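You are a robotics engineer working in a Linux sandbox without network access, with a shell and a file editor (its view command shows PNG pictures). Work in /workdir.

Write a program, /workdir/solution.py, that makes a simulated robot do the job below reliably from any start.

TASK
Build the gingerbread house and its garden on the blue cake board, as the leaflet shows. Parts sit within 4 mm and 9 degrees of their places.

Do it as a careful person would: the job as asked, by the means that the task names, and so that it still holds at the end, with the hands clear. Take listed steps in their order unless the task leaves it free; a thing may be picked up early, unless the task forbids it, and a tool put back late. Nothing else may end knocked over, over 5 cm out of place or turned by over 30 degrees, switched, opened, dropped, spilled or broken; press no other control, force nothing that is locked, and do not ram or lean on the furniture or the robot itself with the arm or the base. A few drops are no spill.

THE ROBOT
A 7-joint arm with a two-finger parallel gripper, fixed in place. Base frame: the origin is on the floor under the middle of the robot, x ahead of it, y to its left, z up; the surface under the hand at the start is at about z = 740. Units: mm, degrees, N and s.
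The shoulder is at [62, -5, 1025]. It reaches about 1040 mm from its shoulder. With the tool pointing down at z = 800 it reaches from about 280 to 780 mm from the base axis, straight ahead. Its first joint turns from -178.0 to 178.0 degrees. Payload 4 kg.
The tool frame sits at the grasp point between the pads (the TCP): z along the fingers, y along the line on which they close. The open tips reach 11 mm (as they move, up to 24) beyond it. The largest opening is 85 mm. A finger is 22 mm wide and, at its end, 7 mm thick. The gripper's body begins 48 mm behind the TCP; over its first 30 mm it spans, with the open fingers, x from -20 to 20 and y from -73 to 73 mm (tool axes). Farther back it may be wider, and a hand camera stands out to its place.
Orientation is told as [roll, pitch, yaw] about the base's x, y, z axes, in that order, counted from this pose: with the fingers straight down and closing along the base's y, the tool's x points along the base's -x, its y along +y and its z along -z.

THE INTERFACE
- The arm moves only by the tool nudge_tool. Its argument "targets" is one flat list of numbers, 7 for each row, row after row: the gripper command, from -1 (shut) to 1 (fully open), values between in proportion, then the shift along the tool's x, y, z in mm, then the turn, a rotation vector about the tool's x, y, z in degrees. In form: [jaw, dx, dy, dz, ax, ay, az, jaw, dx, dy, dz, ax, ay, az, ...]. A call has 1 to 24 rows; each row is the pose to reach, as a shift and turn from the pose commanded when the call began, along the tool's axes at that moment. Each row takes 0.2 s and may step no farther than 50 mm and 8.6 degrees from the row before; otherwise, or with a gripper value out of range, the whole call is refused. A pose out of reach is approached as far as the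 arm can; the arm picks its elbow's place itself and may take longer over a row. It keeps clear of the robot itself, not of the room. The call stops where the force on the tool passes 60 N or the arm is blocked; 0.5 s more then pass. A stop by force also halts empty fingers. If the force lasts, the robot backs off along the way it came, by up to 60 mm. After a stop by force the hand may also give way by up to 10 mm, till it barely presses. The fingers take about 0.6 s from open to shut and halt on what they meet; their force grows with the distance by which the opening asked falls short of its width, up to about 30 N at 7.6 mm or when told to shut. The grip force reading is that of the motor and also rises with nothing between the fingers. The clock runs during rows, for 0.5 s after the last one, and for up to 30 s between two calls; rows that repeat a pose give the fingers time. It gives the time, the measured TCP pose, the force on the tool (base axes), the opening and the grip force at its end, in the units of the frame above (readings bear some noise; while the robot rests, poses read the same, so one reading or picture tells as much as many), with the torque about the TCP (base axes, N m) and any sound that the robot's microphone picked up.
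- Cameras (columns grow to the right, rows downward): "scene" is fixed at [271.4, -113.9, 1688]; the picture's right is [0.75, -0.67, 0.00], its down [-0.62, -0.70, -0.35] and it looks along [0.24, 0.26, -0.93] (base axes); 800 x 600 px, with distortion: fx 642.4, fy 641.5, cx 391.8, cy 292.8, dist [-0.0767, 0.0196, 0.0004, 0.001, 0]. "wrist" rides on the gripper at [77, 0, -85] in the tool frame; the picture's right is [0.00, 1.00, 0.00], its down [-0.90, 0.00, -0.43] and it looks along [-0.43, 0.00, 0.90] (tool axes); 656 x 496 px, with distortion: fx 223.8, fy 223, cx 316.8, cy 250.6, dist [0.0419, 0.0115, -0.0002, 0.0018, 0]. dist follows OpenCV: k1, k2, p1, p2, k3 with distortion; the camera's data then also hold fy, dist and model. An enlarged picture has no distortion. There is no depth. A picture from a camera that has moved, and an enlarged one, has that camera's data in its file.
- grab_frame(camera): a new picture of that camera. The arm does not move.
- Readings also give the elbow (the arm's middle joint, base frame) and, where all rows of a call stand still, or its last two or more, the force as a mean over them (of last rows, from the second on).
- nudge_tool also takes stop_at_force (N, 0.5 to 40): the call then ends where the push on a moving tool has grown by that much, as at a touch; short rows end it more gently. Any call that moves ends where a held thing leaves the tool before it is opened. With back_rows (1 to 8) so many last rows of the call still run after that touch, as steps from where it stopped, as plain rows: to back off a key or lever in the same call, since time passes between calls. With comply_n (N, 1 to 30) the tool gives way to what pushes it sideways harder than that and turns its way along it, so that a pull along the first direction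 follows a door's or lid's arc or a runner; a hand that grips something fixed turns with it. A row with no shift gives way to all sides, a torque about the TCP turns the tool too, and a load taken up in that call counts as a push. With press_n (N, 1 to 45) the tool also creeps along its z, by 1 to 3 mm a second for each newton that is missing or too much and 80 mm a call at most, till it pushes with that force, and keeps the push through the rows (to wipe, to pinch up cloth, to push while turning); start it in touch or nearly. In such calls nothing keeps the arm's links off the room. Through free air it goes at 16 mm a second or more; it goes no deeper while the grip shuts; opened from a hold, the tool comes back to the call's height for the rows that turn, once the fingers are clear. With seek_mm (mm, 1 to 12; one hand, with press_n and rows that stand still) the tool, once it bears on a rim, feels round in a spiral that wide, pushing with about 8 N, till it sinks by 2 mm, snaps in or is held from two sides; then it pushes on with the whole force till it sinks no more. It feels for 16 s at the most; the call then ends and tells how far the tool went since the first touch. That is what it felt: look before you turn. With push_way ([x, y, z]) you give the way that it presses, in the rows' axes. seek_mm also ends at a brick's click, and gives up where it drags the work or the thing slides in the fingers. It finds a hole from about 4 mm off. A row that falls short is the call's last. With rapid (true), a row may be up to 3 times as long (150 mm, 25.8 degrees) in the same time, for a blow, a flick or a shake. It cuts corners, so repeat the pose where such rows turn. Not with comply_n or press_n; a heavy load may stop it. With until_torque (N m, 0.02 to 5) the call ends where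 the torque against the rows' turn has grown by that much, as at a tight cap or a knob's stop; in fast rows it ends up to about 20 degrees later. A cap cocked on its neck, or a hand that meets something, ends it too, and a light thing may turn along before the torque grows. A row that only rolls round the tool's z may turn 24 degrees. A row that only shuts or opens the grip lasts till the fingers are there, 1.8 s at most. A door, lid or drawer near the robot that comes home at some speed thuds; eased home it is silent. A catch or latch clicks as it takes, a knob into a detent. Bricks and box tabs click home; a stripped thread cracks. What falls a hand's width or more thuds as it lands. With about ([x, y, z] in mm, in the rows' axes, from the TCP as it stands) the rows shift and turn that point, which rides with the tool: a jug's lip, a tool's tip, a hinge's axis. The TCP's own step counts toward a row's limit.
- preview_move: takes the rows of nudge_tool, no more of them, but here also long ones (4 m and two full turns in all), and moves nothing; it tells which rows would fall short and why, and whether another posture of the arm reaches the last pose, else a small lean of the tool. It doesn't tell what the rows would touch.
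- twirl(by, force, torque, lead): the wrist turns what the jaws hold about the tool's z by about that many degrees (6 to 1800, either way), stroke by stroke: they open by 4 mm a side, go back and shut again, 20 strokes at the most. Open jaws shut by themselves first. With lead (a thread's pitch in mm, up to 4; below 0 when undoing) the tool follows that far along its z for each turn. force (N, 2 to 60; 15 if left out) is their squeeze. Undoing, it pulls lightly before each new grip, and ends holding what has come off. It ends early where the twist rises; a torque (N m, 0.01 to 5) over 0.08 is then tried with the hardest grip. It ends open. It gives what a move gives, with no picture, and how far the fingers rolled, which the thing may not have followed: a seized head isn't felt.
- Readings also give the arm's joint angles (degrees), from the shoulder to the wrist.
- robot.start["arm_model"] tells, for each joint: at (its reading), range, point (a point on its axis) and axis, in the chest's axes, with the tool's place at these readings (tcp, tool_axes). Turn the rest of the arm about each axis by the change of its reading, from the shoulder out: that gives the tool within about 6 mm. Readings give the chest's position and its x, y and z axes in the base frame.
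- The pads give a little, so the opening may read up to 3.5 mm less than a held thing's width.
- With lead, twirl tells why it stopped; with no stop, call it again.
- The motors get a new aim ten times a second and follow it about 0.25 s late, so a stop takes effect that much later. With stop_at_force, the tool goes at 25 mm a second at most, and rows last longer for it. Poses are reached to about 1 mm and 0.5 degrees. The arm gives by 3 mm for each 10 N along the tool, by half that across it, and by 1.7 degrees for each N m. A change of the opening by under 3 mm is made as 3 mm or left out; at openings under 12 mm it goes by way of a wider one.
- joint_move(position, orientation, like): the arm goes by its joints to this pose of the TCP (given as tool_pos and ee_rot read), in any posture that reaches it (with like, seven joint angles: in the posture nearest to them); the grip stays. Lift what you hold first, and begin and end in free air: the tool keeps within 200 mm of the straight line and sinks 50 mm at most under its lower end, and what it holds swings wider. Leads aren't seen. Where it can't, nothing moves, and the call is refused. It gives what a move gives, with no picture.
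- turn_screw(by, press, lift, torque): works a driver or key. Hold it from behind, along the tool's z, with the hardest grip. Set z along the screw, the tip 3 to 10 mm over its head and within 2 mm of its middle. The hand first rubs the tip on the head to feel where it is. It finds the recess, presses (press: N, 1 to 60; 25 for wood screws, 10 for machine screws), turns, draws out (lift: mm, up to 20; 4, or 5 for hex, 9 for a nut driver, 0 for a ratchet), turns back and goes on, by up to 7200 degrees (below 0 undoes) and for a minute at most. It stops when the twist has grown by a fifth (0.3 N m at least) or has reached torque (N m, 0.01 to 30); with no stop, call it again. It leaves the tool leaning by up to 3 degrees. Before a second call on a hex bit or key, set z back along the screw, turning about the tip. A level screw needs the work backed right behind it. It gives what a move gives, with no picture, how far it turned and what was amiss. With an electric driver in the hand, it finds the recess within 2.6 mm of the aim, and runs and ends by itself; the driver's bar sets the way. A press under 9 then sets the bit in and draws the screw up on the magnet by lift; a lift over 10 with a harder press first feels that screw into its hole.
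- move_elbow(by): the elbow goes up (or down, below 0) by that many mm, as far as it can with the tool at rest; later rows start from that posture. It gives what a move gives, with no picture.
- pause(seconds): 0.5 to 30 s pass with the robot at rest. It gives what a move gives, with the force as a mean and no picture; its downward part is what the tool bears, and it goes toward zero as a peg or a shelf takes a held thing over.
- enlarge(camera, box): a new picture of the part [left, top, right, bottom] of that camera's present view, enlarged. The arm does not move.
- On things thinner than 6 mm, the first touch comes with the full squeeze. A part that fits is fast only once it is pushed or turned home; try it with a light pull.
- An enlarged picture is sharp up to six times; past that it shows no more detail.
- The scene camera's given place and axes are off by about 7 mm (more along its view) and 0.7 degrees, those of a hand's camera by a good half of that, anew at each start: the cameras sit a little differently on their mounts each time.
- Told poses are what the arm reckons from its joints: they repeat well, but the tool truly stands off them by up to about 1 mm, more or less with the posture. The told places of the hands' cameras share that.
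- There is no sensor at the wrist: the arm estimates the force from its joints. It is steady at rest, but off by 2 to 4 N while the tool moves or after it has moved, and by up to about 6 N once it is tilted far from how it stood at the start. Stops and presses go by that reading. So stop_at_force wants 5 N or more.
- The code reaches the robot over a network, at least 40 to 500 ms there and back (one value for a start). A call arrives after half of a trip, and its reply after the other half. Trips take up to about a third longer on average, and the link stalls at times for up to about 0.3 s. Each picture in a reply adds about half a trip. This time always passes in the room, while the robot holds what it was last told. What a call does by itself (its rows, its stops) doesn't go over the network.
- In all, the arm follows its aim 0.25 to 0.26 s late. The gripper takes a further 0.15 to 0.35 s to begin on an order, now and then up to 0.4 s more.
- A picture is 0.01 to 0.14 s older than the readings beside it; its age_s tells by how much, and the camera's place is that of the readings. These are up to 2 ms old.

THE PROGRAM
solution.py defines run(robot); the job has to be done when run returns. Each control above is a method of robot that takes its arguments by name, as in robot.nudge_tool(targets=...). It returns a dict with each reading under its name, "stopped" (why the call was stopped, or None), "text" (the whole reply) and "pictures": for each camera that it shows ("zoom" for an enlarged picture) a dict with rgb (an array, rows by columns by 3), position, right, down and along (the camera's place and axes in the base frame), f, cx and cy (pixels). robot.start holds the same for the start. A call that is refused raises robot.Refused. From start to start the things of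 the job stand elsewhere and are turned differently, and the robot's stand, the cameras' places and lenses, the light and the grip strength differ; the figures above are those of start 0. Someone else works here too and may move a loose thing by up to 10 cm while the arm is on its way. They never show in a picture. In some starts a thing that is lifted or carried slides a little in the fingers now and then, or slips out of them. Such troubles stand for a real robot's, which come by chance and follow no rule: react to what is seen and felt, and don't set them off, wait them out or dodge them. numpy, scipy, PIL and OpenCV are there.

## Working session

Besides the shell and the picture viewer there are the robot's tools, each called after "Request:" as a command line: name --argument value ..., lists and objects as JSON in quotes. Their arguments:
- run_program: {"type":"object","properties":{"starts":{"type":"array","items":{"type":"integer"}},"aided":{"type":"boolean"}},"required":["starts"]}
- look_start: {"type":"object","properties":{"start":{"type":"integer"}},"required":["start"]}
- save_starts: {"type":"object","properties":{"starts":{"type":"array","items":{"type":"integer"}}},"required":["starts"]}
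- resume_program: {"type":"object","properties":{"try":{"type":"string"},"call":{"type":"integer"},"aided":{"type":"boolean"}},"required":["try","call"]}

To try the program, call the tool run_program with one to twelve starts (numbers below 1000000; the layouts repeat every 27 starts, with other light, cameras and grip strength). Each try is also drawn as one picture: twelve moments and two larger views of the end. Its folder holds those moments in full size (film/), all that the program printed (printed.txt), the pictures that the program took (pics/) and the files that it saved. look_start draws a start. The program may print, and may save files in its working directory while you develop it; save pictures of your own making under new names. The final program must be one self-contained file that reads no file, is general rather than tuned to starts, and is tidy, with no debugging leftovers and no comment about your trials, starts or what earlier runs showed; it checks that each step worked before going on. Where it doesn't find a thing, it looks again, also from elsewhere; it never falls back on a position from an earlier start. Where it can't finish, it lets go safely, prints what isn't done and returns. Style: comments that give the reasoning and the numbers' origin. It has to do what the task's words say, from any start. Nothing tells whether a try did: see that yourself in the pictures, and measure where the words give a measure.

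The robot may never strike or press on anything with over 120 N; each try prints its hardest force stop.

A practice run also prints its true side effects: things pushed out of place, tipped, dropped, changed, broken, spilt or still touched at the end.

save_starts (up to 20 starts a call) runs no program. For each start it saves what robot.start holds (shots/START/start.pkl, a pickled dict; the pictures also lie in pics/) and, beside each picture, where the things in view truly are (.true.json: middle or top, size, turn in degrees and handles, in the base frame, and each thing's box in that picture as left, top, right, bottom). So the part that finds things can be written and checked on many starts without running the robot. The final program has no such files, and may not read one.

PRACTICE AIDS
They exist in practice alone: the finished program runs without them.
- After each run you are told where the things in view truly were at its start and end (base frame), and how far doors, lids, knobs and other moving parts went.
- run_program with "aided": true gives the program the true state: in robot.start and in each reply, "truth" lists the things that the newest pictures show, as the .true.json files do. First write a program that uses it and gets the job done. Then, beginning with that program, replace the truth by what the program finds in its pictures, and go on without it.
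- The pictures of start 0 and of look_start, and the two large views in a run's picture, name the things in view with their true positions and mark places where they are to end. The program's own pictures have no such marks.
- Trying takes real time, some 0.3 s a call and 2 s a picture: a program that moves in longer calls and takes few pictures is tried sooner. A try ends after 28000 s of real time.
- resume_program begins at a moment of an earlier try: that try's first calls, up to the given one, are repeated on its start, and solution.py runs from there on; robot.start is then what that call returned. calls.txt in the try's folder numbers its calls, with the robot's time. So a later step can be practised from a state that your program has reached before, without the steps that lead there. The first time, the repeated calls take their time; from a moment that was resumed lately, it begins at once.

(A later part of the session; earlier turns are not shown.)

```bash
cd /workdir && cat src/a_geom.py src/b_models.py
```

```text
import collections
import contextlib
import copy
import itertools
from functools import lru_cache

import cv2
import numpy as np
from scipy.spatial.transform import Rotation

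# ------------------------------------------------------------------ poses
# A pose is a 4 x 4 matrix; lengths are in mm and angles in degrees.

X, Y, Z = np.eye(3)


def pose(at=(0, 0, 0), x=0, y=0, z=0):
    """The pose at a point, turned about z, then its own y, then its own x."""
    T = np.eye(4)
    T[:3, :3] = Rotation.from_euler("ZYX", [z, y, x], degrees=True).as_matrix()
    T[:3, 3] = at
    return T


def twist(v):
    """The pose of a shift v[:3] and a rotation vector v[3:]."""
    T = np.eye(4)
    T[:3, :3] = Rotation.from_rotvec(v[3:], degrees=True).as_matrix()
    T[:3, 3] = v[:3]
    return T


def untwist(T):
    return np.r_[T[:3, 3], Rotation.from_matrix(T[:3, :3]).as_rotvec(degrees=True)]


def inv(T):
    return np.linalg.inv(T)


def apply(T, points):
    """Points carried by one pose, or by each of a stack of poses."""
    moved = np.asarray(points, float) @ np.swapaxes(T[..., :3, :3], -1, -2)
    return moved + (T[:3, 3] if T.ndim == 2 else T[..., None, :3, 3])


def shifted(T, by):
    T = T.copy()
    T[..., :3, 3] += by
    return T


def unit(v):
    return v / np.linalg.norm(v, axis=-1, keepdims=True).clip(1e-9)


def angle(a, b):
    return np.degrees(np.arccos(np.clip(np.sum(unit(a) * unit(b), -1), -1, 1)))


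def apart(A, B):
    """The distance and the turn between two poses."""
    v = untwist(inv(A) @ B)
    return np.linalg.norm(v[:3]), np.linalg.norm(v[3:])


def heading(T):
    return np.degrees(np.arctan2(T[1, 0], T[0, 0]))


def between(A, B, share):
    """The pose so far along the straight line and the shortest turn from A to B."""
    return A @ twist(untwist(inv(A) @ B) * share)


# ------------------------------------------------------------------ solids

class Shape:
    """An outline in x-z, drawn out to y = +-half, or spun round z if half is None.

    It gives signed distances (for clearance and for what hides what) and the
    edges that a camera would see (for fitting to pictures).
    """

    def __init__(self, outline, half, colour, at=None):
        P = np.array(outline, float)
        if np.sum(P[:, 0] * np.roll(P[:, 1], -1) - P[:, 1] * np.roll(P[:, 0], -1)) < 0:
            P = P[::-1]
        self.outline, self.half, self.colour = P, half, colour
        self.T = np.eye(4) if at is None else at
        self.back = inv(self.T)
        (x0, z0), (x1, z1) = P.min(0), P.max(0)
        self.low = np.array([-x1, -x1, z0] if half is None else [x0, -half, z0])
        self.high = np.array([x1, x1 if half is None else half, z1])
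        self.corners = apply(self.T, list(itertools.product(*zip(self.low, self.high))))
        self.sides = np.roll(P, -1, 0) - P
        self.normals = unit(self.sides[:, ::-1] * [1, -1])
        self.cell = max(0.2, np.ptp(P, axis=0).max() / 500)
        self._field = None
        self._sample_edges(max(1.5, np.ptp(P, axis=0).max() / 70))

    def moved(self, T):
        other = copy.copy(self)
        other.T, other.back, other.corners = T @ self.T, inv(T @ self.T), apply(T, self.corners)
        return other

    def _sample_edges(self, step):
        P, N = self.outline, self.normals
        counts = np.maximum(1, np.round(np.linalg.norm(self.sides, axis=1) / step)).astype(int)
        side = np.repeat(np.arange(len(P)), counts)
        share = np.concatenate([(np.arange(n) + 0.5) / n for n in counts])
        self.rim, self.rim_normals = P[side] + self.sides[side] * share[:, None], N[side]
        sharp = np.sum(N * np.roll(N, 1, 0), 1) < 0.9

        def lift(v, y=0.0):
            return np.c_[v[:, 0], np.full(len(v), y), v[:, 1]]

        # Each entry: points, tangents, the normals of the two faces that meet
        # there, and whether they meet sharply enough to show as a crease.
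        edges = []
        if self.half is None:
            for i in np.flatnonzero(sharp & (P[:, 0] > 0.5)):
                n = max(12, int(2 * np.pi * P[i, 0] / step))
                R = Rotation.from_euler("z", np.arange(n)[:, None] * 2 * np.pi / n)
                p, a, b = lift(np.array([P[i], N[i - 1], N[i]]))
                edges.append((R.apply(p), R.apply(Y), R.apply(a), R.apply(b), np.ones(n, bool)))
        else:
            n = len(side)
            for s in (-1, 1):
                edges.append((lift(self.rim, s * self.half), lift(unit(self.sides[side])),
                              lift(N[side]), np.tile(s * Y, (n, 1)), np.ones(n, bool)))
            n = max(2, int(2 * self.half / step))
            for y in ((np.arange(n) + 0.5) / n * 2 - 1) * (self.half - 0.5):
                edges.append((lift(P, y), np.tile(Y, (len(P), 1)), lift(np.roll(N, 1, 0)), lift(N), sharp))
        self.edges = [np.concatenate(c) for c in zip(*edges)]

    def _flat_distance(self, u):
        """Signed distance to the outline, from a raster with a 3 mm margin."""
        origin = self.outline.min(0) - 3
        if self._field is None:
            outline = self.outline
            if self.half is None:
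                outline = np.where((outline[:, :1] < 0.01) & (X[:2] > 0), -10.0, outline)
            w, h = ((np.ptp(self.outline, axis=0) + 6) / self.cell).astype(int) + 1
            mask = np.zeros((h, w), np.uint8)
            cv2.fillPoly(mask, [np.round((outline - origin) / self.cell * 16).astype(np.int32)], 1, shift=4)
            outside, inside = (cv2.distanceTransform(m, cv2.DIST_L2, 5) for m in (1 - mask, mask))
            self._field = (outside - np.maximum(inside - 1, 0)) * self.cell
        g = (u - origin) / self.cell
        k = np.clip(np.round(g), 0, np.array(self._field.shape[::-1]) - 1).astype(int)
        beyond = np.maximum(np.linalg.norm(g - k, axis=-1) - 1, 0) * self.cell
        return self._field[k[..., 1], k[..., 0]] + beyond

    def local_distance(self, p):
        if self.half is None:
            return self._flat_distance(np.stack([np.hypot(p[..., 0], p[..., 1]), p[..., 2]], -1))
        a, b = self._flat_distance(p[..., ::2]), np.abs(p[..., 1]) - self.half
        return np.where((a > 0) & (b > 0), np.hypot(a, b), np.maximum(a, b))

    def hides(self, points, eye, depth):
        """Whether the line from each point to the eye goes over depth into the shape."""
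        p = apply(self.back, points)
        d = apply(self.back, eye) - p
        length = np.linalg.norm(d, axis=1)
        d = d / length[:, None] + 1e-9
        grow = max(0.0, -depth)
        a, b = (self.low - grow - p) / d, (self.high + grow - p) / d
        near, far = np.minimum(a, b).max(1).clip(0.5), np.minimum(np.maximum(a, b).min(1), length)
        hidden = far > near
        i = np.flatnonzero(hidden)
        if len(i):
            n = int(np.clip((far - near)[i].max() / 1.5, 6, 40))
            s = near[i, None] + (far - near)[i, None] * (np.arange(n) + 0.5) / n
            hidden[i] = self.local_distance(p[i, None] + s[..., None] * d[i, None]).min(1) < -depth
        return hidden

    def contour(self, eye):
        """Edge points facing the eye, their outward normals across the line of sight, and
        which of them lie on the silhouette; all in the body's frame. The normals are
        shortened as much as the edges are by the view."""
        e = apply(self.back, eye)
        p, m, rim = self._straight_edges(e)
        if self.half is None:
            q, n = self._round_edges(e)
            p, m, rim = np.r_[p, q], np.r_[m, n], np.r_[rim, np.ones(len(q), bool)]
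        return apply(self.T, p), m @ self.T[:3, :3].T, rim

    def _straight_edges(self, e):
        if not self.edges:
            return np.zeros((0, 3)), np.zeros((0, 3)), np.zeros(0, bool)
        p, t, a, b, sharp = self.edges
        ray = unit(e - p)
        fa, fb = np.sum(a * ray, 1), np.sum(b * ray, 1)
        rim = fa * fb < 0
        m = np.cross(t, ray)
        # A crease beside a face seen at a grazing angle can't be told from the
        # silhouette next to it, and an edge seen end on has no direction.
        keep = (rim | (sharp & (np.minimum(fa, fb) > 0.12))) & (np.linalg.norm(m, axis=1) > 0.2)
        m = m * np.where(np.sum(m * (a + b), 1) < 0, -1, 1)[:, None]
        return p[keep], m[keep], rim[keep]

    def _round_edges(self, e):
        (r, z), (nr, nz) = self.rim.T, self.rim_normals.T
        c = (nr * r - nz * (e[2] - z)) / (nr * np.hypot(e[0], e[1]) + 1e-9)
        ok = (np.abs(c) < 1) & (r > 0.3)
        turn = np.arctan2(e[1], e[0]) + np.r_[np.arccos(c[ok]), -np.arccos(c[ok])]
        r, z, nr, nz = (np.tile(v[ok], 2) for v in (r, z, nr, nz))
        return (np.c_[r * np.cos(turn), r * np.sin(turn), z],
                np.c_[nr * np.cos(turn), nr * np.sin(turn), nz])

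    def facets(self):
        """Flat polygons that together cover the shape from any side, in the body's frame."""
        if self.half is None:
            rings = [[(r * c, r * s, z) for r, z in self.outline] for c, s in arc((0, 0), 1, 0, 180, 8)]
            return [apply(self.T, ring + [(-x, -y, z) for x, y, z in ring[::-1]]) for ring in rings]
        a, b = (apply(self.T, np.insert(self.outline, 1, y, 1)) for y in (-self.half, self.half))
        return [a, b, *np.stack([a, np.roll(a, 1, 0), np.roll(b, 1, 0), b], 1)]

    def skin(self, step):
        """Points all over the surface, about step apart, in the body's frame."""
        rim = np.concatenate([p + np.arange(0, 1, 1 / np.ceil(np.linalg.norm(d) / step + 1e-9))[:, None] * d
                              for p, d in zip(self.outline, self.sides)])
        rim = rim[np.sort(np.unique(np.round(rim / step * 2), axis=0, return_index=True)[1])]
        if self.half is None:
            points = [(r * np.cos(a), r * np.sin(a), z) for r, z in rim
                      for a in np.linspace(0, 2 * np.pi, int(2 * np.pi * r / step) + 3, endpoint=False)]
        else:
            ys = np.linspace(-self.half, self.half, int(2 * self.half / step) + 2)
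            grid = np.mgrid[self.low[0] + step / 2:self.high[0]:step, self.low[2] + step / 2:self.high[2]:step]
            grid = grid.reshape(2, -1).T
            face = grid[self._flat_distance(grid) < -step / 3]
            points = [(x, y, z) for x, z in rim for y in ys] + [(x, y, z) for x, z in face for y in ys[[0, -1]]]
        return apply(self.T, points)


class Ball(Shape):
    def __init__(self, radius, colour, at=None):
        super().__init__(arc((0, 0), radius, -90, 90, 16), None, colour, at)
        self.radius, self.edges = radius, []

    def _round_edges(self, e):
        way, lean = unit(e), self.radius / np.linalg.norm(e)
        u = unit(np.cross(way, [0.3, 0.5, 0.8]))
        a = np.linspace(0, 2 * np.pi, 48, endpoint=False)[:, None]
        n = lean * way + np.sqrt(1 - lean ** 2) * (np.cos(a) * u + np.sin(a) * np.cross(way, u))
        return self.radius * n, n


def arc(centre, radius, start, end, n):
    a = np.radians(np.linspace(start, end, n + 1))
    return list(np.array(centre) + radius * np.c_[np.cos(a), np.sin(a)])


def mirrored(right):
    """A whole outline from its right half, given from the bottom to the top."""
    return [tuple(p) for p in right] + [(-x, z) for x, z in right[::-1] if x > 1e-6]


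def block(x0, x1, y0, y1, z0, z1, colour):
    return Shape([(x0, z0), (x1, z0), (x1, z1), (x0, z1)], (y1 - y0) / 2, colour, pose((0, (y0 + y1) / 2, 0)))


class Solid:
    """A rigid set of shapes."""

    def __init__(self, shapes):
        self.shapes = shapes
        corners = np.concatenate([s.corners for s in shapes])
        self.low, self.high = corners.min(0), corners.max(0)
        self.middle = (self.low + self.high) / 2
        self.radius = np.linalg.norm(self.high - self.middle)

    def distance(self, points, cap):
        """Signed distance of points in the solid's frame, or cap where it is more."""
        d = np.full(points.shape[:-1], float(cap))
        near = np.all((points > self.low - cap) & (points < self.high + cap), -1)
        if near.any():
            p = points[near]
            best = np.full(len(p), float(cap))
            for s in self.shapes:
                i = np.all((p > s.corners.min(0) - cap) & (p < s.corners.max(0) + cap), 1)
                if i.any():
                    best[i] = np.minimum(best[i], s.local_distance(apply(s.back, p[i])))
            d[near] = best
        return d

    def hides(self, points, eye, depth):
        way = unit(eye - points)
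        along = np.sum((self.middle - points) * way, 1).clip(0)
        miss = np.linalg.norm(points + way * along[:, None] - self.middle, axis=1)
        i = np.flatnonzero(miss < self.radius + max(0, -depth))
        hidden = np.zeros(len(points), bool)
        for s in self.shapes if len(i) else []:
            hidden[i] |= s.hides(points[i], eye, depth)
        return hidden

    @lru_cache(maxsize=None)
    def skin(self, step):
        """Surface points and their colours."""
        sets = [s.skin(step) for s in self.shapes]
        points = np.concatenate(sets)
        colours = np.concatenate([np.full(len(p), s.colour) for p, s in zip(sets, self.shapes)])
        outer = self.distance(points, 1) > -0.8
        return points[outer], colours[outer]

    @lru_cache(maxsize=None)
    def patches(self, count):
        """So many points spread evenly over the surface, with their normals and colours."""
        points, colours = self.skin(max(1.0, self.radius / 40))
        chosen = np.random.default_rng(0).permutation(len(points))[:count]
        points = points[chosen]
        slope = [self.distance(points + 0.6 * way, 3) - self.distance(points - 0.6 * way, 3) for way in (X, Y, Z)]
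        return points, unit(np.transpose(slope)), colours[chosen]


def joined(things):
    """One solid made of several (solid, pose) pairs."""
    return Solid([s.moved(T) for solid, T in things for s in solid.shapes])
from a_geom import *  # DEV

# ------------------------------------------------------------------ the hand

PAD = 7.0          # a finger's thickness at its end
LINK = 57.1        # the length of the links on which a finger swings


def tip(opening):
    """How far the finger tips reach past the TCP: 11 mm when open, 24 when shut."""
    return 0.94 * np.sqrt(LINK ** 2 - (opening / 2 - 5.2) ** 2) - 29.6


def link(a, b, radius):
    """The outline of a bar with round ends."""
    way = np.degrees(np.arctan2(b[1] - a[1], b[0] - a[0]))
    return arc(a, radius, way + 90, way + 270, 4) + arc(b, radius, way - 90, way + 90, 4)


@lru_cache(maxsize=None)
def fingers(opening):
    """Both fingers with their four-bar linkages, in the tool frame."""
    y, z = opening / 2, tip(opening)
    swing = 33.4 - np.degrees(np.arcsin((y - 5.2) / LINK))
    knee = arc((30.6, -83.1), 31.8, swing, swing, 1)[0]
    pad = [(-11, z - 37.5), (11, z - 37.5), *arc((7, z - 4), 4, 0, 90, 3), *arc((-7, z - 4), 4, 90, 180, 3)]
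    back = [(y + 5, z - 5), (y + 13, z - 5), (y + 15, z - 36), (y + 27, z - 45), (y + 25, z - 56), (y + 5, z - 46)]
    bars = ((back, 7.5), (link((y + 7.8, z - 44.4), (12.7, -76.6), 6.5), 18.5),
            (link((y + 25.7, z - 50.9), knee, 6.5), 13.5), (link(knee, (30.6, -83.1), 8), 13.5))
    shapes = []
    for side in (-1, 1):
        shapes.append(Shape(pad, PAD / 2, None, pose((0, side * (y + PAD / 2), 0))))
        shapes += [Shape(outline, half, None, pose(z=90 * side)) for outline, half in bars]
    return Solid(shapes)


# The gripper's base, the wrist, the hand camera and the module behind it.
WRIST = Solid([
    Shape([(0, -66), (20, -66), (39, -80), (39, -145), (48, -150), (48, -330), (0, -330)], None, None),
    block(35, 103, -20, 20, -125, -76, None),
    block(35, 80, -48, 48, -175, -140, None),
])
WRIST_LENGTH = 310     # from the TCP to the middle of the wrist


@lru_cache(maxsize=None)
def finger_tips(opening):
    """Points on the rims of the pads' ends."""
    rim = [*arc((7, -4), 4, 0, 90, 2), (3.5, 0), (0, 0), (11, -9), (11, -14), (11, -19)]
    return np.array([(sx * x, sy * (opening / 2 + y), tip(opening) + z)
                     for x, z in rim for y in (0, PAD / 2, PAD) for sx in (-1, 1) for sy in (-1, 1)])


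@lru_cache(maxsize=None)
def hand_points(opening):
    return np.r_[fingers(opening).skin(5)[0], WRIST.skin(12)[0]]


# ------------------------------------------------------------------ the kit
# Sizes are those of the kit's parts. A plate's frame is at the middle of its foot,
# with z up and y through its thickness.

THICK = 7.0
TABLE_TOP = 740.0


def plate(right, colour="ginger"):
    return Solid([Shape(mirrored(right), THICK / 2, colour)])


def rails(at, half, colour):
    """Two chamfered rails that leave 0.6 mm on each side of a plate."""
    profile = [(4.1, 0), (7.65, 0), (7.65, 9.5), (5.55, 9.5), (4.1, 7.7)]
    return [Shape(profile, half, colour, at @ pose(z=turn)) for turn in (90, -90)]


def stops(at, x):
    """The two blocks that close a slot's ends."""
    profile = [(x, 0), (x + 2.4, 0), (x + 2.4, 7.2), (x + 1.9, 7.7), (x + 0.5, 7.7), (x, 7.2)]
    return [Shape(profile, 7.6, "white", at @ pose(z=turn)) for turn in (0, 180)]


def socket(at, colour):
    return [Shape([(2.8, 0), (7.9, 0), (6.55, 14.8), (4.0, 14.8), (2.8, 11)], None, colour, at)]


# Places on the board: its frame is at the middle of its top, y from the garden to the house.
HOUSE = pose((0, 52.6, 0))
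FRONT, BACK = (HOUSE @ pose((0, y, 0)) for y in (-39.4, 39.4))
WALLS = [HOUSE @ pose((x, 0, 0), z=90) for x in (-44.5, 44.5)]
TREE = pose((-89.1, -32.4, 0))
FIGURE_SLOT = pose((83.0, -30.4, 0))
FENCE_SLOTS = [pose((x, -99.1, 0)) for x in (-72.9, 72.9)]
SOCKETS = [pose((x, -58.7, 0)) for x in (-24.3, 24.3)]

BOARD_THICK = 13.2
BOARD_TOP = TABLE_TOP + BOARD_THICK
BOARD = Solid([block(-130, 130, -117.5, 117.5, -BOARD_THICK, 0, "blue")] + sum(
    [rails(at, 33.3, "white") + stops(at, 53.1) for at in (FRONT, BACK)]
    + [rails(at, 25, "white") for at in WALLS]
    + [rails(TREE @ pose((x, 0, 0)), 10.5, "white") for x in (-18.8, 18.8)] + [stops(TREE, 30.6)]
    + [rails(FIGURE_SLOT, 19, "white") + stops(FIGURE_SLOT, 20.5)]
    + [rails(at, 32.3, "white") + stops(at, 33.6) for at in FENCE_SLOTS]
    + [socket(at, "white") for at in SOCKETS], []))

# The two holders: frames at the middle of their tops, x along their length.
HOLDER_THICK = 10.0
HOLDER_SLAB = block(-162.5, 162.5, -67.5, 67.5, -HOLDER_THICK, 0, "wood")
SLOTS = [pose((45 * k, 0, 0), z=90) for k in range(-3, 4)]
FENCE_RESTS = [pose((x, 0, 0), z=90) for x in (-140, -98)]
ROOF_RESTS = [pose((x, 0, 0)) for x in (-35, 57)]
STICK_RESTS = [pose((135, y, 0)) for y in (-46, 46)]
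SLOTTED = Solid([HOLDER_SLAB] + sum([rails(at, 32, "wood") for at in SLOTS], []))
FLAT = Solid([HOLDER_SLAB] + sum([rails(at, 30, "wood") for at in FENCE_RESTS]
                                 + [socket(at, "wood") for at in STICK_RESTS], []))

# The leaflet is an A3 card that leans back by 27 degrees; its frame is at the middle
# of its lower edge, y away from the reader.
CARD = Shape([(-210, 0), (210, 0), (210, 297), (-210, 297)], 0.5, "white", pose(x=-27))
LEAFLET = Solid([CARD])
LEAFLET_ROOM = Solid([Shape([(-3, 0), (195, 0), (140, 272), (130, 272)], 218, None, pose(z=90))])

GABLE = [(50.1, 0), (50.1, 48.4), (59.3, 55.0), (66.5, 64.3), (62.9, 66.9), (57.3, 61.2), (0, 106)]
TIERS = [(29.1, 0), (29.1, 11.8), (19.9, 28.4), (24.3, 28.4), (15.3, 47.6), (18.6, 47.6)]
PITCH = 38.0       # of the gables' slopes
STICK = 56.5       # from the middle of a lollipop's head to the end of its stick

WINDOW = plate(GABLE)
DOOR = plate(arc((0, 34.2), 13.1, 90, 0, 6) + [(13.1, 0)] + GABLE)
SIDE = plate([(34.5, 0), (34.5, 62)])
FORKED = plate(TIERS + [(9.8, 66), (6.1, 66), (4.25, 62), (4.25, 34.5), (0, 34.5)], "green")
POINTED = plate([(0, 35.7), (4.25, 35.7), (4.25, 4), (6.1, 0)] + TIERS + [(0.3, 86)], "green")
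FIGURE = plate([(0, 19), (5, 0), (18.9, 0), (18.9, 11), (11.1, 29), (11.1, 36.3)] + arc((20.3, 41.2), 4.8, -90, 90, 6)
               + [(5, 47.5)] + arc((0, 56.8), 10.6, -50, 90, 8))
FENCE = plate([(32.1, 0), (32.1, 26.4), (24.1, 33.2), (16, 26.4), (8, 33.2), (0, 26.4)])
ROOF = Solid([block(-34.6, 34.6, -54, 54, 0, THICK, "ginger"),
              Shape([(0, 7), (8.9, 7), (8.7, 19), (7.4, 22.5), (4.5, 25.3), (0, 25.3)], None, "red")])
CHIMNEY = Solid([Shape(mirrored([(0, 12.3), (15.9, 0), (15.9, 33.3)]), 10.9, "ginger"),
                 block(-16.2, 16.2, -11.2, 11.2, 33.3, 36.5, "white")])


def lollipop(colour):
    """Its frame is at the middle of the head, with the stick along -z."""
    return Solid([Ball(11, colour), Shape([(0, -STICK), (2, -STICK), (2, -10), (0, -10)], None, "white")])
```

```bash
cd /workdir && cat src/c_vision.py
```

```text
from b_models import *  # DEV

# ------------------------------------------------------------------ pictures

# Colours as ranges of u = log(red / green) and v = log(green / blue), which
# hardly change with shade. They hold once the camera's cast is taken out.
COLOURS = {
    "ginger": ((0.38, 0.90), (0.33, 3.0)),
    "green": ((-3.0, -0.20), (0.28, 3.0)),
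    "blue": ((-0.50, -0.09), (-0.35, 0.0)),
    "white": ((-0.09, 0.13), (-0.10, 0.22)),
    "wood": ((0.10, 0.37), (0.19, 0.75)),
    "red": ((0.85, 3.0), (-0.60, 0.45)),
    "yellow": ((0.05, 0.45), (0.90, 5.0)),
}
BLUE_CHROMA = np.array([-0.20, -0.125])   # the board under neutral light
WOOD_CHROMA = np.array([0.12, 0.24])      # and the table


def within(value, low, high, soft=0.04):
    return np.clip(np.minimum(value - low, high - value) / (2 * soft) + 0.5, 0, 1)


def sample(image, uv):
    """The image at these pixel places, 0 outside it."""
    flat = uv.reshape(-1, 2).astype(np.float32)
    padded = np.zeros((-(-max(len(flat), 1) // 1024) * 1024, 2), np.float32)
    padded[:len(flat)] = flat
    out = cv2.remap(image, padded.reshape(-1, 1024, 2), None, cv2.INTER_LINEAR)
    return out.reshape(-1, *image.shape[2:])[:len(flat)].reshape(uv.shape[:-1] + image.shape[2:])


def camera_pose(picture):
    T = np.eye(4)
    T[:3, :3] = Rotation.from_matrix(np.c_[picture["right"], picture["down"], picture["along"]]).as_matrix()
    T[:3, 3] = picture["position"]
    return T


class View:
    """An undistorted picture and the pose it was taken from.

    screens are the (solid, pose) pairs of the robot that may stand in its way;
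    wobble is how far (mm) it may be shifted against other views.
    """

    def __init__(self, picture, T, cast=(0, 0), screens=(), wobble=0.3):
        self.rgb, self.f = picture["rgb"], picture["f"]
        self.centre = np.array([picture["cx"], picture["cy"]])
        self.size = np.array(self.rgb.shape[1::-1])
        self.T, self.cast, self.screens, self.wobble = T, cast, list(screens), wobble
        self._cache = {}

    @property
    def eye(self):
        return self.T[:3, 3]

    def project(self, points):
        p = (points - self.eye) @ self.T[:3, :3]
        return self.f * p[..., :2] / p[..., 2:].clip(1) + self.centre

    def ray(self, uv):
        d = (np.asarray(uv) - self.centre) / self.f
        return np.concatenate([d, np.ones_like(d[..., :1])], -1) @ self.T[:3, :3].T

    def on_level(self, uv, z):
        ray = self.ray(uv)
        return self.eye + ray * (z - self.eye[2]) / ray[..., 2:]

    def scale(self, points):
        """Pixels per mm at these points."""
        return self.f / ((points - self.eye) @ self.T[:3, 2]).clip(1)

    def frames(self, points, margin=3):
        uv = self.project(points)
        return np.all((uv > margin) & (uv < self.size - 1 - margin), -1)

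    def sees(self, points, others=()):
        """Which points are in the picture with neither the robot nor others before them."""
        seen = self.frames(points)
        for things, depth in ((self.screens, -1.0), (others, 0.3)):
            for solid, T in things:
                i = np.flatnonzero(seen)
                if len(i):
                    back = inv(T)
                    seen[i] = ~solid.hides(apply(back, points[i]), apply(back, self.eye), depth)
        return seen

    def shift(self, by):
        """Correct the pose that the picture was taken from."""
        self.T, self.screens = by @ self.T, [(solid, by @ T) for solid, T in self.screens]

    def _kept(self, key, make):
        if key not in self._cache:
            self._cache[key] = make()
        return self._cache[key]

    def smooth(self, blur):
        return self._kept(blur, lambda: cv2.GaussianBlur(self.rgb.astype(np.float32), (0, 0), blur))

    def chroma(self):
        def make():
            log = np.log(self.smooth(1.0) + 6)
            return log[..., :2] - log[..., 1:] - np.float32(self.cast)
        return self._kept("chroma", make)

    def colour(self, name, blur=0):
        """How much each pixel is of this colour, 0 to 1."""
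        def make():
            if blur:
                return cv2.GaussianBlur(self.colour(name), (0, 0), blur)
            (u, v), uv = COLOURS[name], self.chroma()
            share = within(uv[..., 0], *u) * within(uv[..., 1], *v)
            # The black fingers are as colourless as icing.
            return share * within(self.smooth(1.0)[..., 1], 50, 999, 15) if name == "white" else share
        return self._kept((name, blur), make)

    def cover(self, things, colour=None):
        """The pixels covered by these things, or by their shapes of one colour."""
        mask = np.zeros(self.rgb.shape[:2], np.uint8)
        for solid, T in things:
            for shape in solid.shapes:
                if colour in (None, shape.colour):
                    drawn = [self.project(apply(T, facet)).clip(-9000, 9000) for facet in shape.facets()]
                    if shape.half is None:
                        drawn = [cv2.convexHull(np.concatenate(drawn).astype(np.float32))]
                    for polygon in drawn:
                        cv2.fillPoly(mask, [np.round(polygon).astype(np.int32)], 1)
        return mask

    def forget(self):
        self._cache = {}


# ------------------------------------------------------------------ fitting a solid to pictures

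SWELL = 0.15       # mm by which blur may move a whole silhouette in or out


class Edges:
    """The edges of a solid that a view should show, in the solid's frame."""

    def __init__(self, solid, T, view, others):
        eye = apply(inv(T), view.eye)
        found = [(s.colour, *s.contour(eye)) for s in solid.shapes if s.colour in COLOURS]
        colour = np.concatenate([np.full(len(p), c) for c, p, _, _ in found])
        p, m, rim = (np.concatenate(c) for c in list(zip(*found))[1:])
        length, m = np.linalg.norm(m, axis=1), unit(m)
        # Both sides of an edge have to be in sight for it to be measured.
        seen = view.sees(apply(T, p + 0.15 * m), [(solid, T), *others])
        for side in (-0.8, 0.8):
            seen[seen] = view.sees(apply(T, p + side * m)[seen], others)
        self.view, self.colour, self.p, self.m, self.rim = view, colour[seen], p[seen], m[seen], rim[seen]
        self.length = length[seen]
        # A silhouette before something of its own colour need not show.
        self.plain = self.rim.copy()
        outside = view.project(apply(T, self.p + 0.8 * self.m))
        for name in set(self.colour) & {"ginger", "green"}:
            self.plain &= (self.colour != name) | (sample(view.cover(others, name), outside) == 0)

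    def measure(self, T, reach):
        """Scan across each edge and score every place where the picture has one."""
        view, n = self.view, len(self.p)
        p, m = apply(T, self.p), self.m @ T[:3, :3].T
        self.pixel = 1 / view.scale(p)
        step = np.maximum(reach / 9, 0.8 * self.pixel)
        blur = float(np.clip(2 ** np.round(np.log2(np.median(step / self.pixel) * 0.7)), 0.5, 4))
        taps = np.arange(-13, 14)
        line = p[:, None] + (step[:, None] * taps)[..., None] * m[:, None]
        along = np.cross(m, unit(p - view.eye)) * np.maximum(self.pixel * 1.5, 0.35)[:, None]
        uv = np.stack([view.project(line + k * along[:, None]) for k in (-1, 0, 1)])
        rgb = sample(view.smooth(blur), uv).mean(0)
        inside = np.zeros((n, len(taps)), np.float32)
        for name in set(self.colour):
            i = self.colour == name
            inside[i] = sample(view.colour(name), uv[:, i]).mean(0)
        # A change of hue counts for more than one of brightness, which shadows also give.
        change = rgb[:, 2:] - rgb[:, :-2]
        level = rgb[:, 2:] + rgb[:, :-2] + 30
        relative = 2 * change / level
        # In deep shade the grain and its smoothing blur the edges, so these count for less.
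        self.weight = self.length * (rgb[:, 10:17].max((1, 2)) / 80).clip(0.2, 1) ** 2
        contrast = np.abs(relative.mean(2)) + 3 * relative.std(2)
        strength = np.linalg.norm(change, axis=2) + 3 * (relative.std(2) * level.mean(2))
        a, b, c = strength[:, 1:-3], strength[:, 2:-2], strength[:, 3:-1]
        peak = (b >= a) & (b > c) & view.frames(line, 1)[:, 3:-3]
        self.places = step[:, None] * (taps[3:-3] + (0.5 * (a - c) / (a - 2 * b + c - 1e-6)).clip(-0.5, 0.5))
        before = np.maximum(inside[:, :-6], inside[:, 1:-5])
        after = np.minimum(inside[:, 6:], inside[:, 5:-1])
        fitting = np.where(self.rim[:, None], (0.05 + before) * (1 - 0.65 * after), 0.4 * before * after)
        self.scores = peak * fitting * np.clip((contrast[:, 2:-2] - 0.03) / 0.15, 0, 1)

    def match(self, moved, spread):
        """For edges moved so far since the scan: the gap to the likeliest place, and its score."""
        gaps = self.places - moved[:, None]
        spread = np.maximum(spread, self.pixel)[:, None]
        best = np.argmax(self.scores / (1 + (gaps / spread) ** 2) ** 2, 1)
        rows = np.arange(len(best))
        return gaps[rows, best], self.scores[rows, best]


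class Fit:
    """A pose found in pictures. quality is the share of the silhouette that lies on edges
    of the right colour, weakest the least such share on any of its sides, count the number
    of edge points looked at, and mount the correction of the camera's pose."""

    def __init__(self, T, quality=0.0, weakest=0.0, count=0, mount=None):
        self.T, self.quality, self.weakest, self.count, self.mount = T, quality, weakest, count, mount


def levers(T, p, m):
    """How a small shift and turn in the frame T move the points p along m."""
    p, m = apply(inv(T), p), m @ T[:3, :3]
    return np.c_[m, np.radians(np.cross(p, m))]


def fit(solid, T, views, freedom, others=(), reach=4.0, pivot=None, mount=None):
    """Move a solid from T until its edges lie on those in the views.

    freedom gives how far it may be expected to shift and turn along the axes of
    pivot (by default its own). With mount, the same for the camera on its mount,
    which is then solved for as well. The scans narrow from reach to 0.8 mm.
    """
    grip = np.eye(4) if pivot is None else inv(T) @ pivot
    first = T @ grip
    spreads = [freedom, np.full(6, 1e-4) if mount is None else mount]
    spreads += [np.full(3, v.wobble if len(views) > 1 else 1e-4) for v in views]
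    # Blur makes silhouettes look a little swollen or shrunk, which must not pass for distance.
    spreads.append([SWELL])
    stiffness = 1 / np.concatenate(spreads).astype(float) ** 2
    state = np.zeros(len(stiffness))
    reaches = [reach * 0.55 ** k for k in range(8) if reach * 0.55 ** k > 1.0] + [0.8, 0.8]
    edges = []
    for k, span in enumerate(reaches):
        # A camera that is off by a pose sees what a true one would of a solid moved the other way.
        seen = [v.T @ inv(shifted(twist(state[6:12]), state[12 + 3 * i:15 + 3 * i])) @ inv(v.T) @ T
                for i, v in enumerate(views)]
        if k in (0, len(reaches) - 3):
            edges = [Edges(solid, S, v, [(o, S @ inv(T) @ P) for o, P in others]) for S, v in zip(seen, views)]
        used = []
        for i, (e, S) in enumerate(zip(edges, seen)):
            if len(e.p) > 3:
                e.measure(S, span)
                p, m = apply(S, e.p), e.m @ S[:3, :3].T
                J = np.zeros((len(p), len(state)))
                J[:, :6], J[:, 6:12] = levers(S @ grip, p, m), -levers(e.view.T, p, m)
                J[:, 12 + 3 * i:15 + 3 * i], J[:, -1] = J[:, 6:9], e.rim
                used.append((e, J))
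        if not used:
            return Fit(T)
        step = np.zeros(len(state))
        for spread in span * np.array([0.8, 0.55, 0.4, 0.3]):
            H, g = np.diag(stiffness), -stiffness * state
            for e, J in used:
                gap, score = e.match(J @ step + e.rim * state[-1], spread)
                # Neighbouring points share their errors, hence the floor of 0.4 mm.
                noise = 0.4 ** 2 + (1.5 * e.pixel) ** 2 + (0.5 * spread) ** 2
                w = e.weight * score / noise / (1 + (gap / np.maximum(spread, e.pixel)) ** 2) ** 2
                H, g = H + (J.T * w) @ J, g + (J.T * w) @ (gap + J @ step)
            step = np.linalg.solve(H, g)
        T = T @ grip @ twist(step[:6]) @ inv(grip)
        state = state + step
        state[:6] = untwist(inv(first) @ T @ grip)
    tally = []
    for e, J in used:
        gap, score = e.match(J[:, :-1] @ step[:-1] + e.rim * state[-1], 0.3)
        hit = (np.abs(gap) < np.maximum(0.6, 1.2 * e.pixel)) & (score > 0.12)
        right, down = (e.m @ T[:3, :3].T @ e.view.T[:3, :2]).T
        side = np.round(np.arctan2(down, right) / (np.pi / 2)) % 4
        tally.append(np.c_[hit * e.weight, e.weight, side][e.plain])
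    hits, weights, side = np.concatenate(tally).T
    sides = [hits[side == k].sum() / weights[side == k].sum() for k in range(4) if weights[side == k].sum() > 1.5]
    _state["swell"] = state[-1]  # DEV
    return Fit(T, hits.sum() / max(weights.sum(), 1), min(sides, default=0), weights.sum(), twist(state[6:12]))


# ------------------------------------------------------------------ searching pictures for a solid

class Pattern:
    """Fields of colour seen from above, to be searched for like a solid. Each is given by its
    colour and two opposite corners, between which it rises along y; all count the same."""

    def __init__(self, *fields):
        self.colours = np.array([colour for colour, _, _ in fields])
        self.corners = np.array([corners for _, *corners in fields], float)
        self.middle, self.radius = self.corners.mean((0, 1)), np.abs(self.corners).max()

    def patches(self, count):
        field = np.arange(count) % len(self.colours)
        first, second = self.corners[field].transpose(1, 0, 2)
        shares = np.random.default_rng(0).random((count, 2))[:, [0, 1, 1]]
        return first + shares * (second - first), np.tile(Z, (count, 1)), self.colours[field]


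class Clues:
    """Where some views show each colour, apart from what known things account for."""

    def __init__(self, views, known=()):
        self.views, self.known, self.maps = views, known, {}

    def map(self, view, colour, blur):
        """+1 where the view has the colour, -1 where it hasn't and 0 where that tells
        nothing, smoothed over blur mm at the height of the work."""
        key = (id(view), colour, blur)
        if key not in self.maps:
            scale = view.f / max(60, view.eye[2] - TABLE_TOP - 30)
            if blur:
                self.maps[key] = cv2.GaussianBlur(self.map(view, colour, 0), (0, 0), blur * scale)
            else:
                taken = view.cover(self.known, colour) | view.cover(view.screens)
                taken = cv2.dilate(taken, np.ones((int(2 * scale) * 2 + 1,) * 2, np.uint8))
                self.maps[key] = (2 * view.colour(colour) - 1) * (1 - taken)
        return self.maps[key]

    def spots(self, colour, points, blur, count):
        """Those of the points at which the views agree best on this colour."""
        votes = np.array([sample(self.map(v, colour, blur), v.project(points)) for v in self.views])
        total = votes.sum(0) / np.sqrt(np.abs(votes).sum(0) + 1)
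        best = np.argsort(-total)[:count]
        return points[best[total[best] > 0]]

    def likeness(self, solid, poses, blur, count=160):
        """For each pose, how well the solid's colours would cover those of the views.
        Each patch counts by the area that it turns to the camera."""
        points, normals, colours = solid.patches(count)
        total = np.zeros(len(poses))
        for first in range(0, len(poses), 4000):
            T = poses[first:first + 4000]
            for view in self.views:
                C = (inv(view.T) @ T).astype(np.float32)
                p = points.astype(np.float32) @ np.swapaxes(C[:, :3, :3], 1, 2) + C[:, None, :3, 3]
                uv = view.f * p[..., :2] / p[..., 2:].clip(1) + view.centre.astype(np.float32)
                way = -np.einsum("nji,nj->ni", C[:, :3, :3], unit(C[:, :3, 3]))
                facing = (way @ normals.T).clip(0)
                for colour in set(colours):
                    i = colours == colour
                    shown = sample(self.map(view, colour, blur), uv[:, i])
                    total[first:first + 4000] += np.sum(shown * facing[:, i], 1)
        return total / len(points)

    def hunt(self, solid, poses, spread, keep=5, count=160):
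        """The likeliest few poses of a solid, climbing from the best of those given.

        spread tells how far the given ones lie apart: shifts along, and turns
        about, the base's axes. Steps and smoothing shrink together.
        """
        if not len(poses):
            return []
        blur = max(1.0, 0.6 * spread[0])
        poses = distinct(solid, poses, self.likeness(solid, poses, blur, count), 4 * keep)
        random = np.random.default_rng(0)
        for share in (0.7, 0.5, 0.5, 0.3, 0.3, 0.15, 0.15):
            steps = random.normal(size=(len(poses), 40, 6)) * np.array(spread) * share
            steps[:, 0] = 0
            tries = np.repeat(poses[:, None], 40, 1)
            middles = apply(poses, [solid.middle])
            R = Rotation.from_rotvec(steps[..., 3:].reshape(-1, 3), degrees=True).as_matrix().reshape(-1, 40, 3, 3)
            tries[..., :3, :3] = R @ tries[..., :3, :3]
            tries[..., :3, 3] = middles + steps[..., :3] - tries[..., :3, :3] @ solid.middle
            scores = self.likeness(solid, tries.reshape(-1, 4, 4), max(1.0, blur * share), 3 * count).reshape(-1, 40)
            poses = tries[np.arange(len(poses)), scores.argmax(1)]
        return list(distinct(solid, poses, scores.max(1), keep))


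def distinct(solid, poses, scores, count):
    """The best poses, without those that nearly repeat a better one."""
    poses = poses[np.argsort(-scores)[:3000]]
    marks = apply(poses, [solid.middle, solid.middle + solid.radius * Z, solid.middle + solid.radius * X])
    chosen, free = [], np.ones(len(poses), bool)
    while free.any() and len(chosen) < count:
        chosen.append(free.argmax())
        free &= np.linalg.norm(marks - marks[chosen[-1]], axis=2).max(1) > 0.4 * solid.radius
    return poses[chosen]


def grid(centre, reach, step, levels):
    """Points step apart within reach of a centre, at each of the given heights."""
    xy = np.mgrid[-reach:reach:step, -reach:reach:step].reshape(2, -1).T
    xy = xy[np.linalg.norm(xy, axis=1) < reach] + centre[:2]
    return np.concatenate([np.c_[xy, np.full(len(xy), z)] for z in levels])


def spun(anchor, places, turn, stances=(np.eye(4),)):
    """All the poses with a solid's point anchor at one of the places: in each of the
    stances and at headings turn degrees apart."""
    turns = np.array([pose(z=yaw) @ S @ pose(-np.array(anchor)) for S in stances for yaw in np.arange(0, 360, turn)])
    poses = np.repeat(turns[None], len(places), 0)
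    poses[..., :3, 3] += np.reshape(places, (-1, 1, 3))
    return poses.reshape(-1, 4, 4)
```

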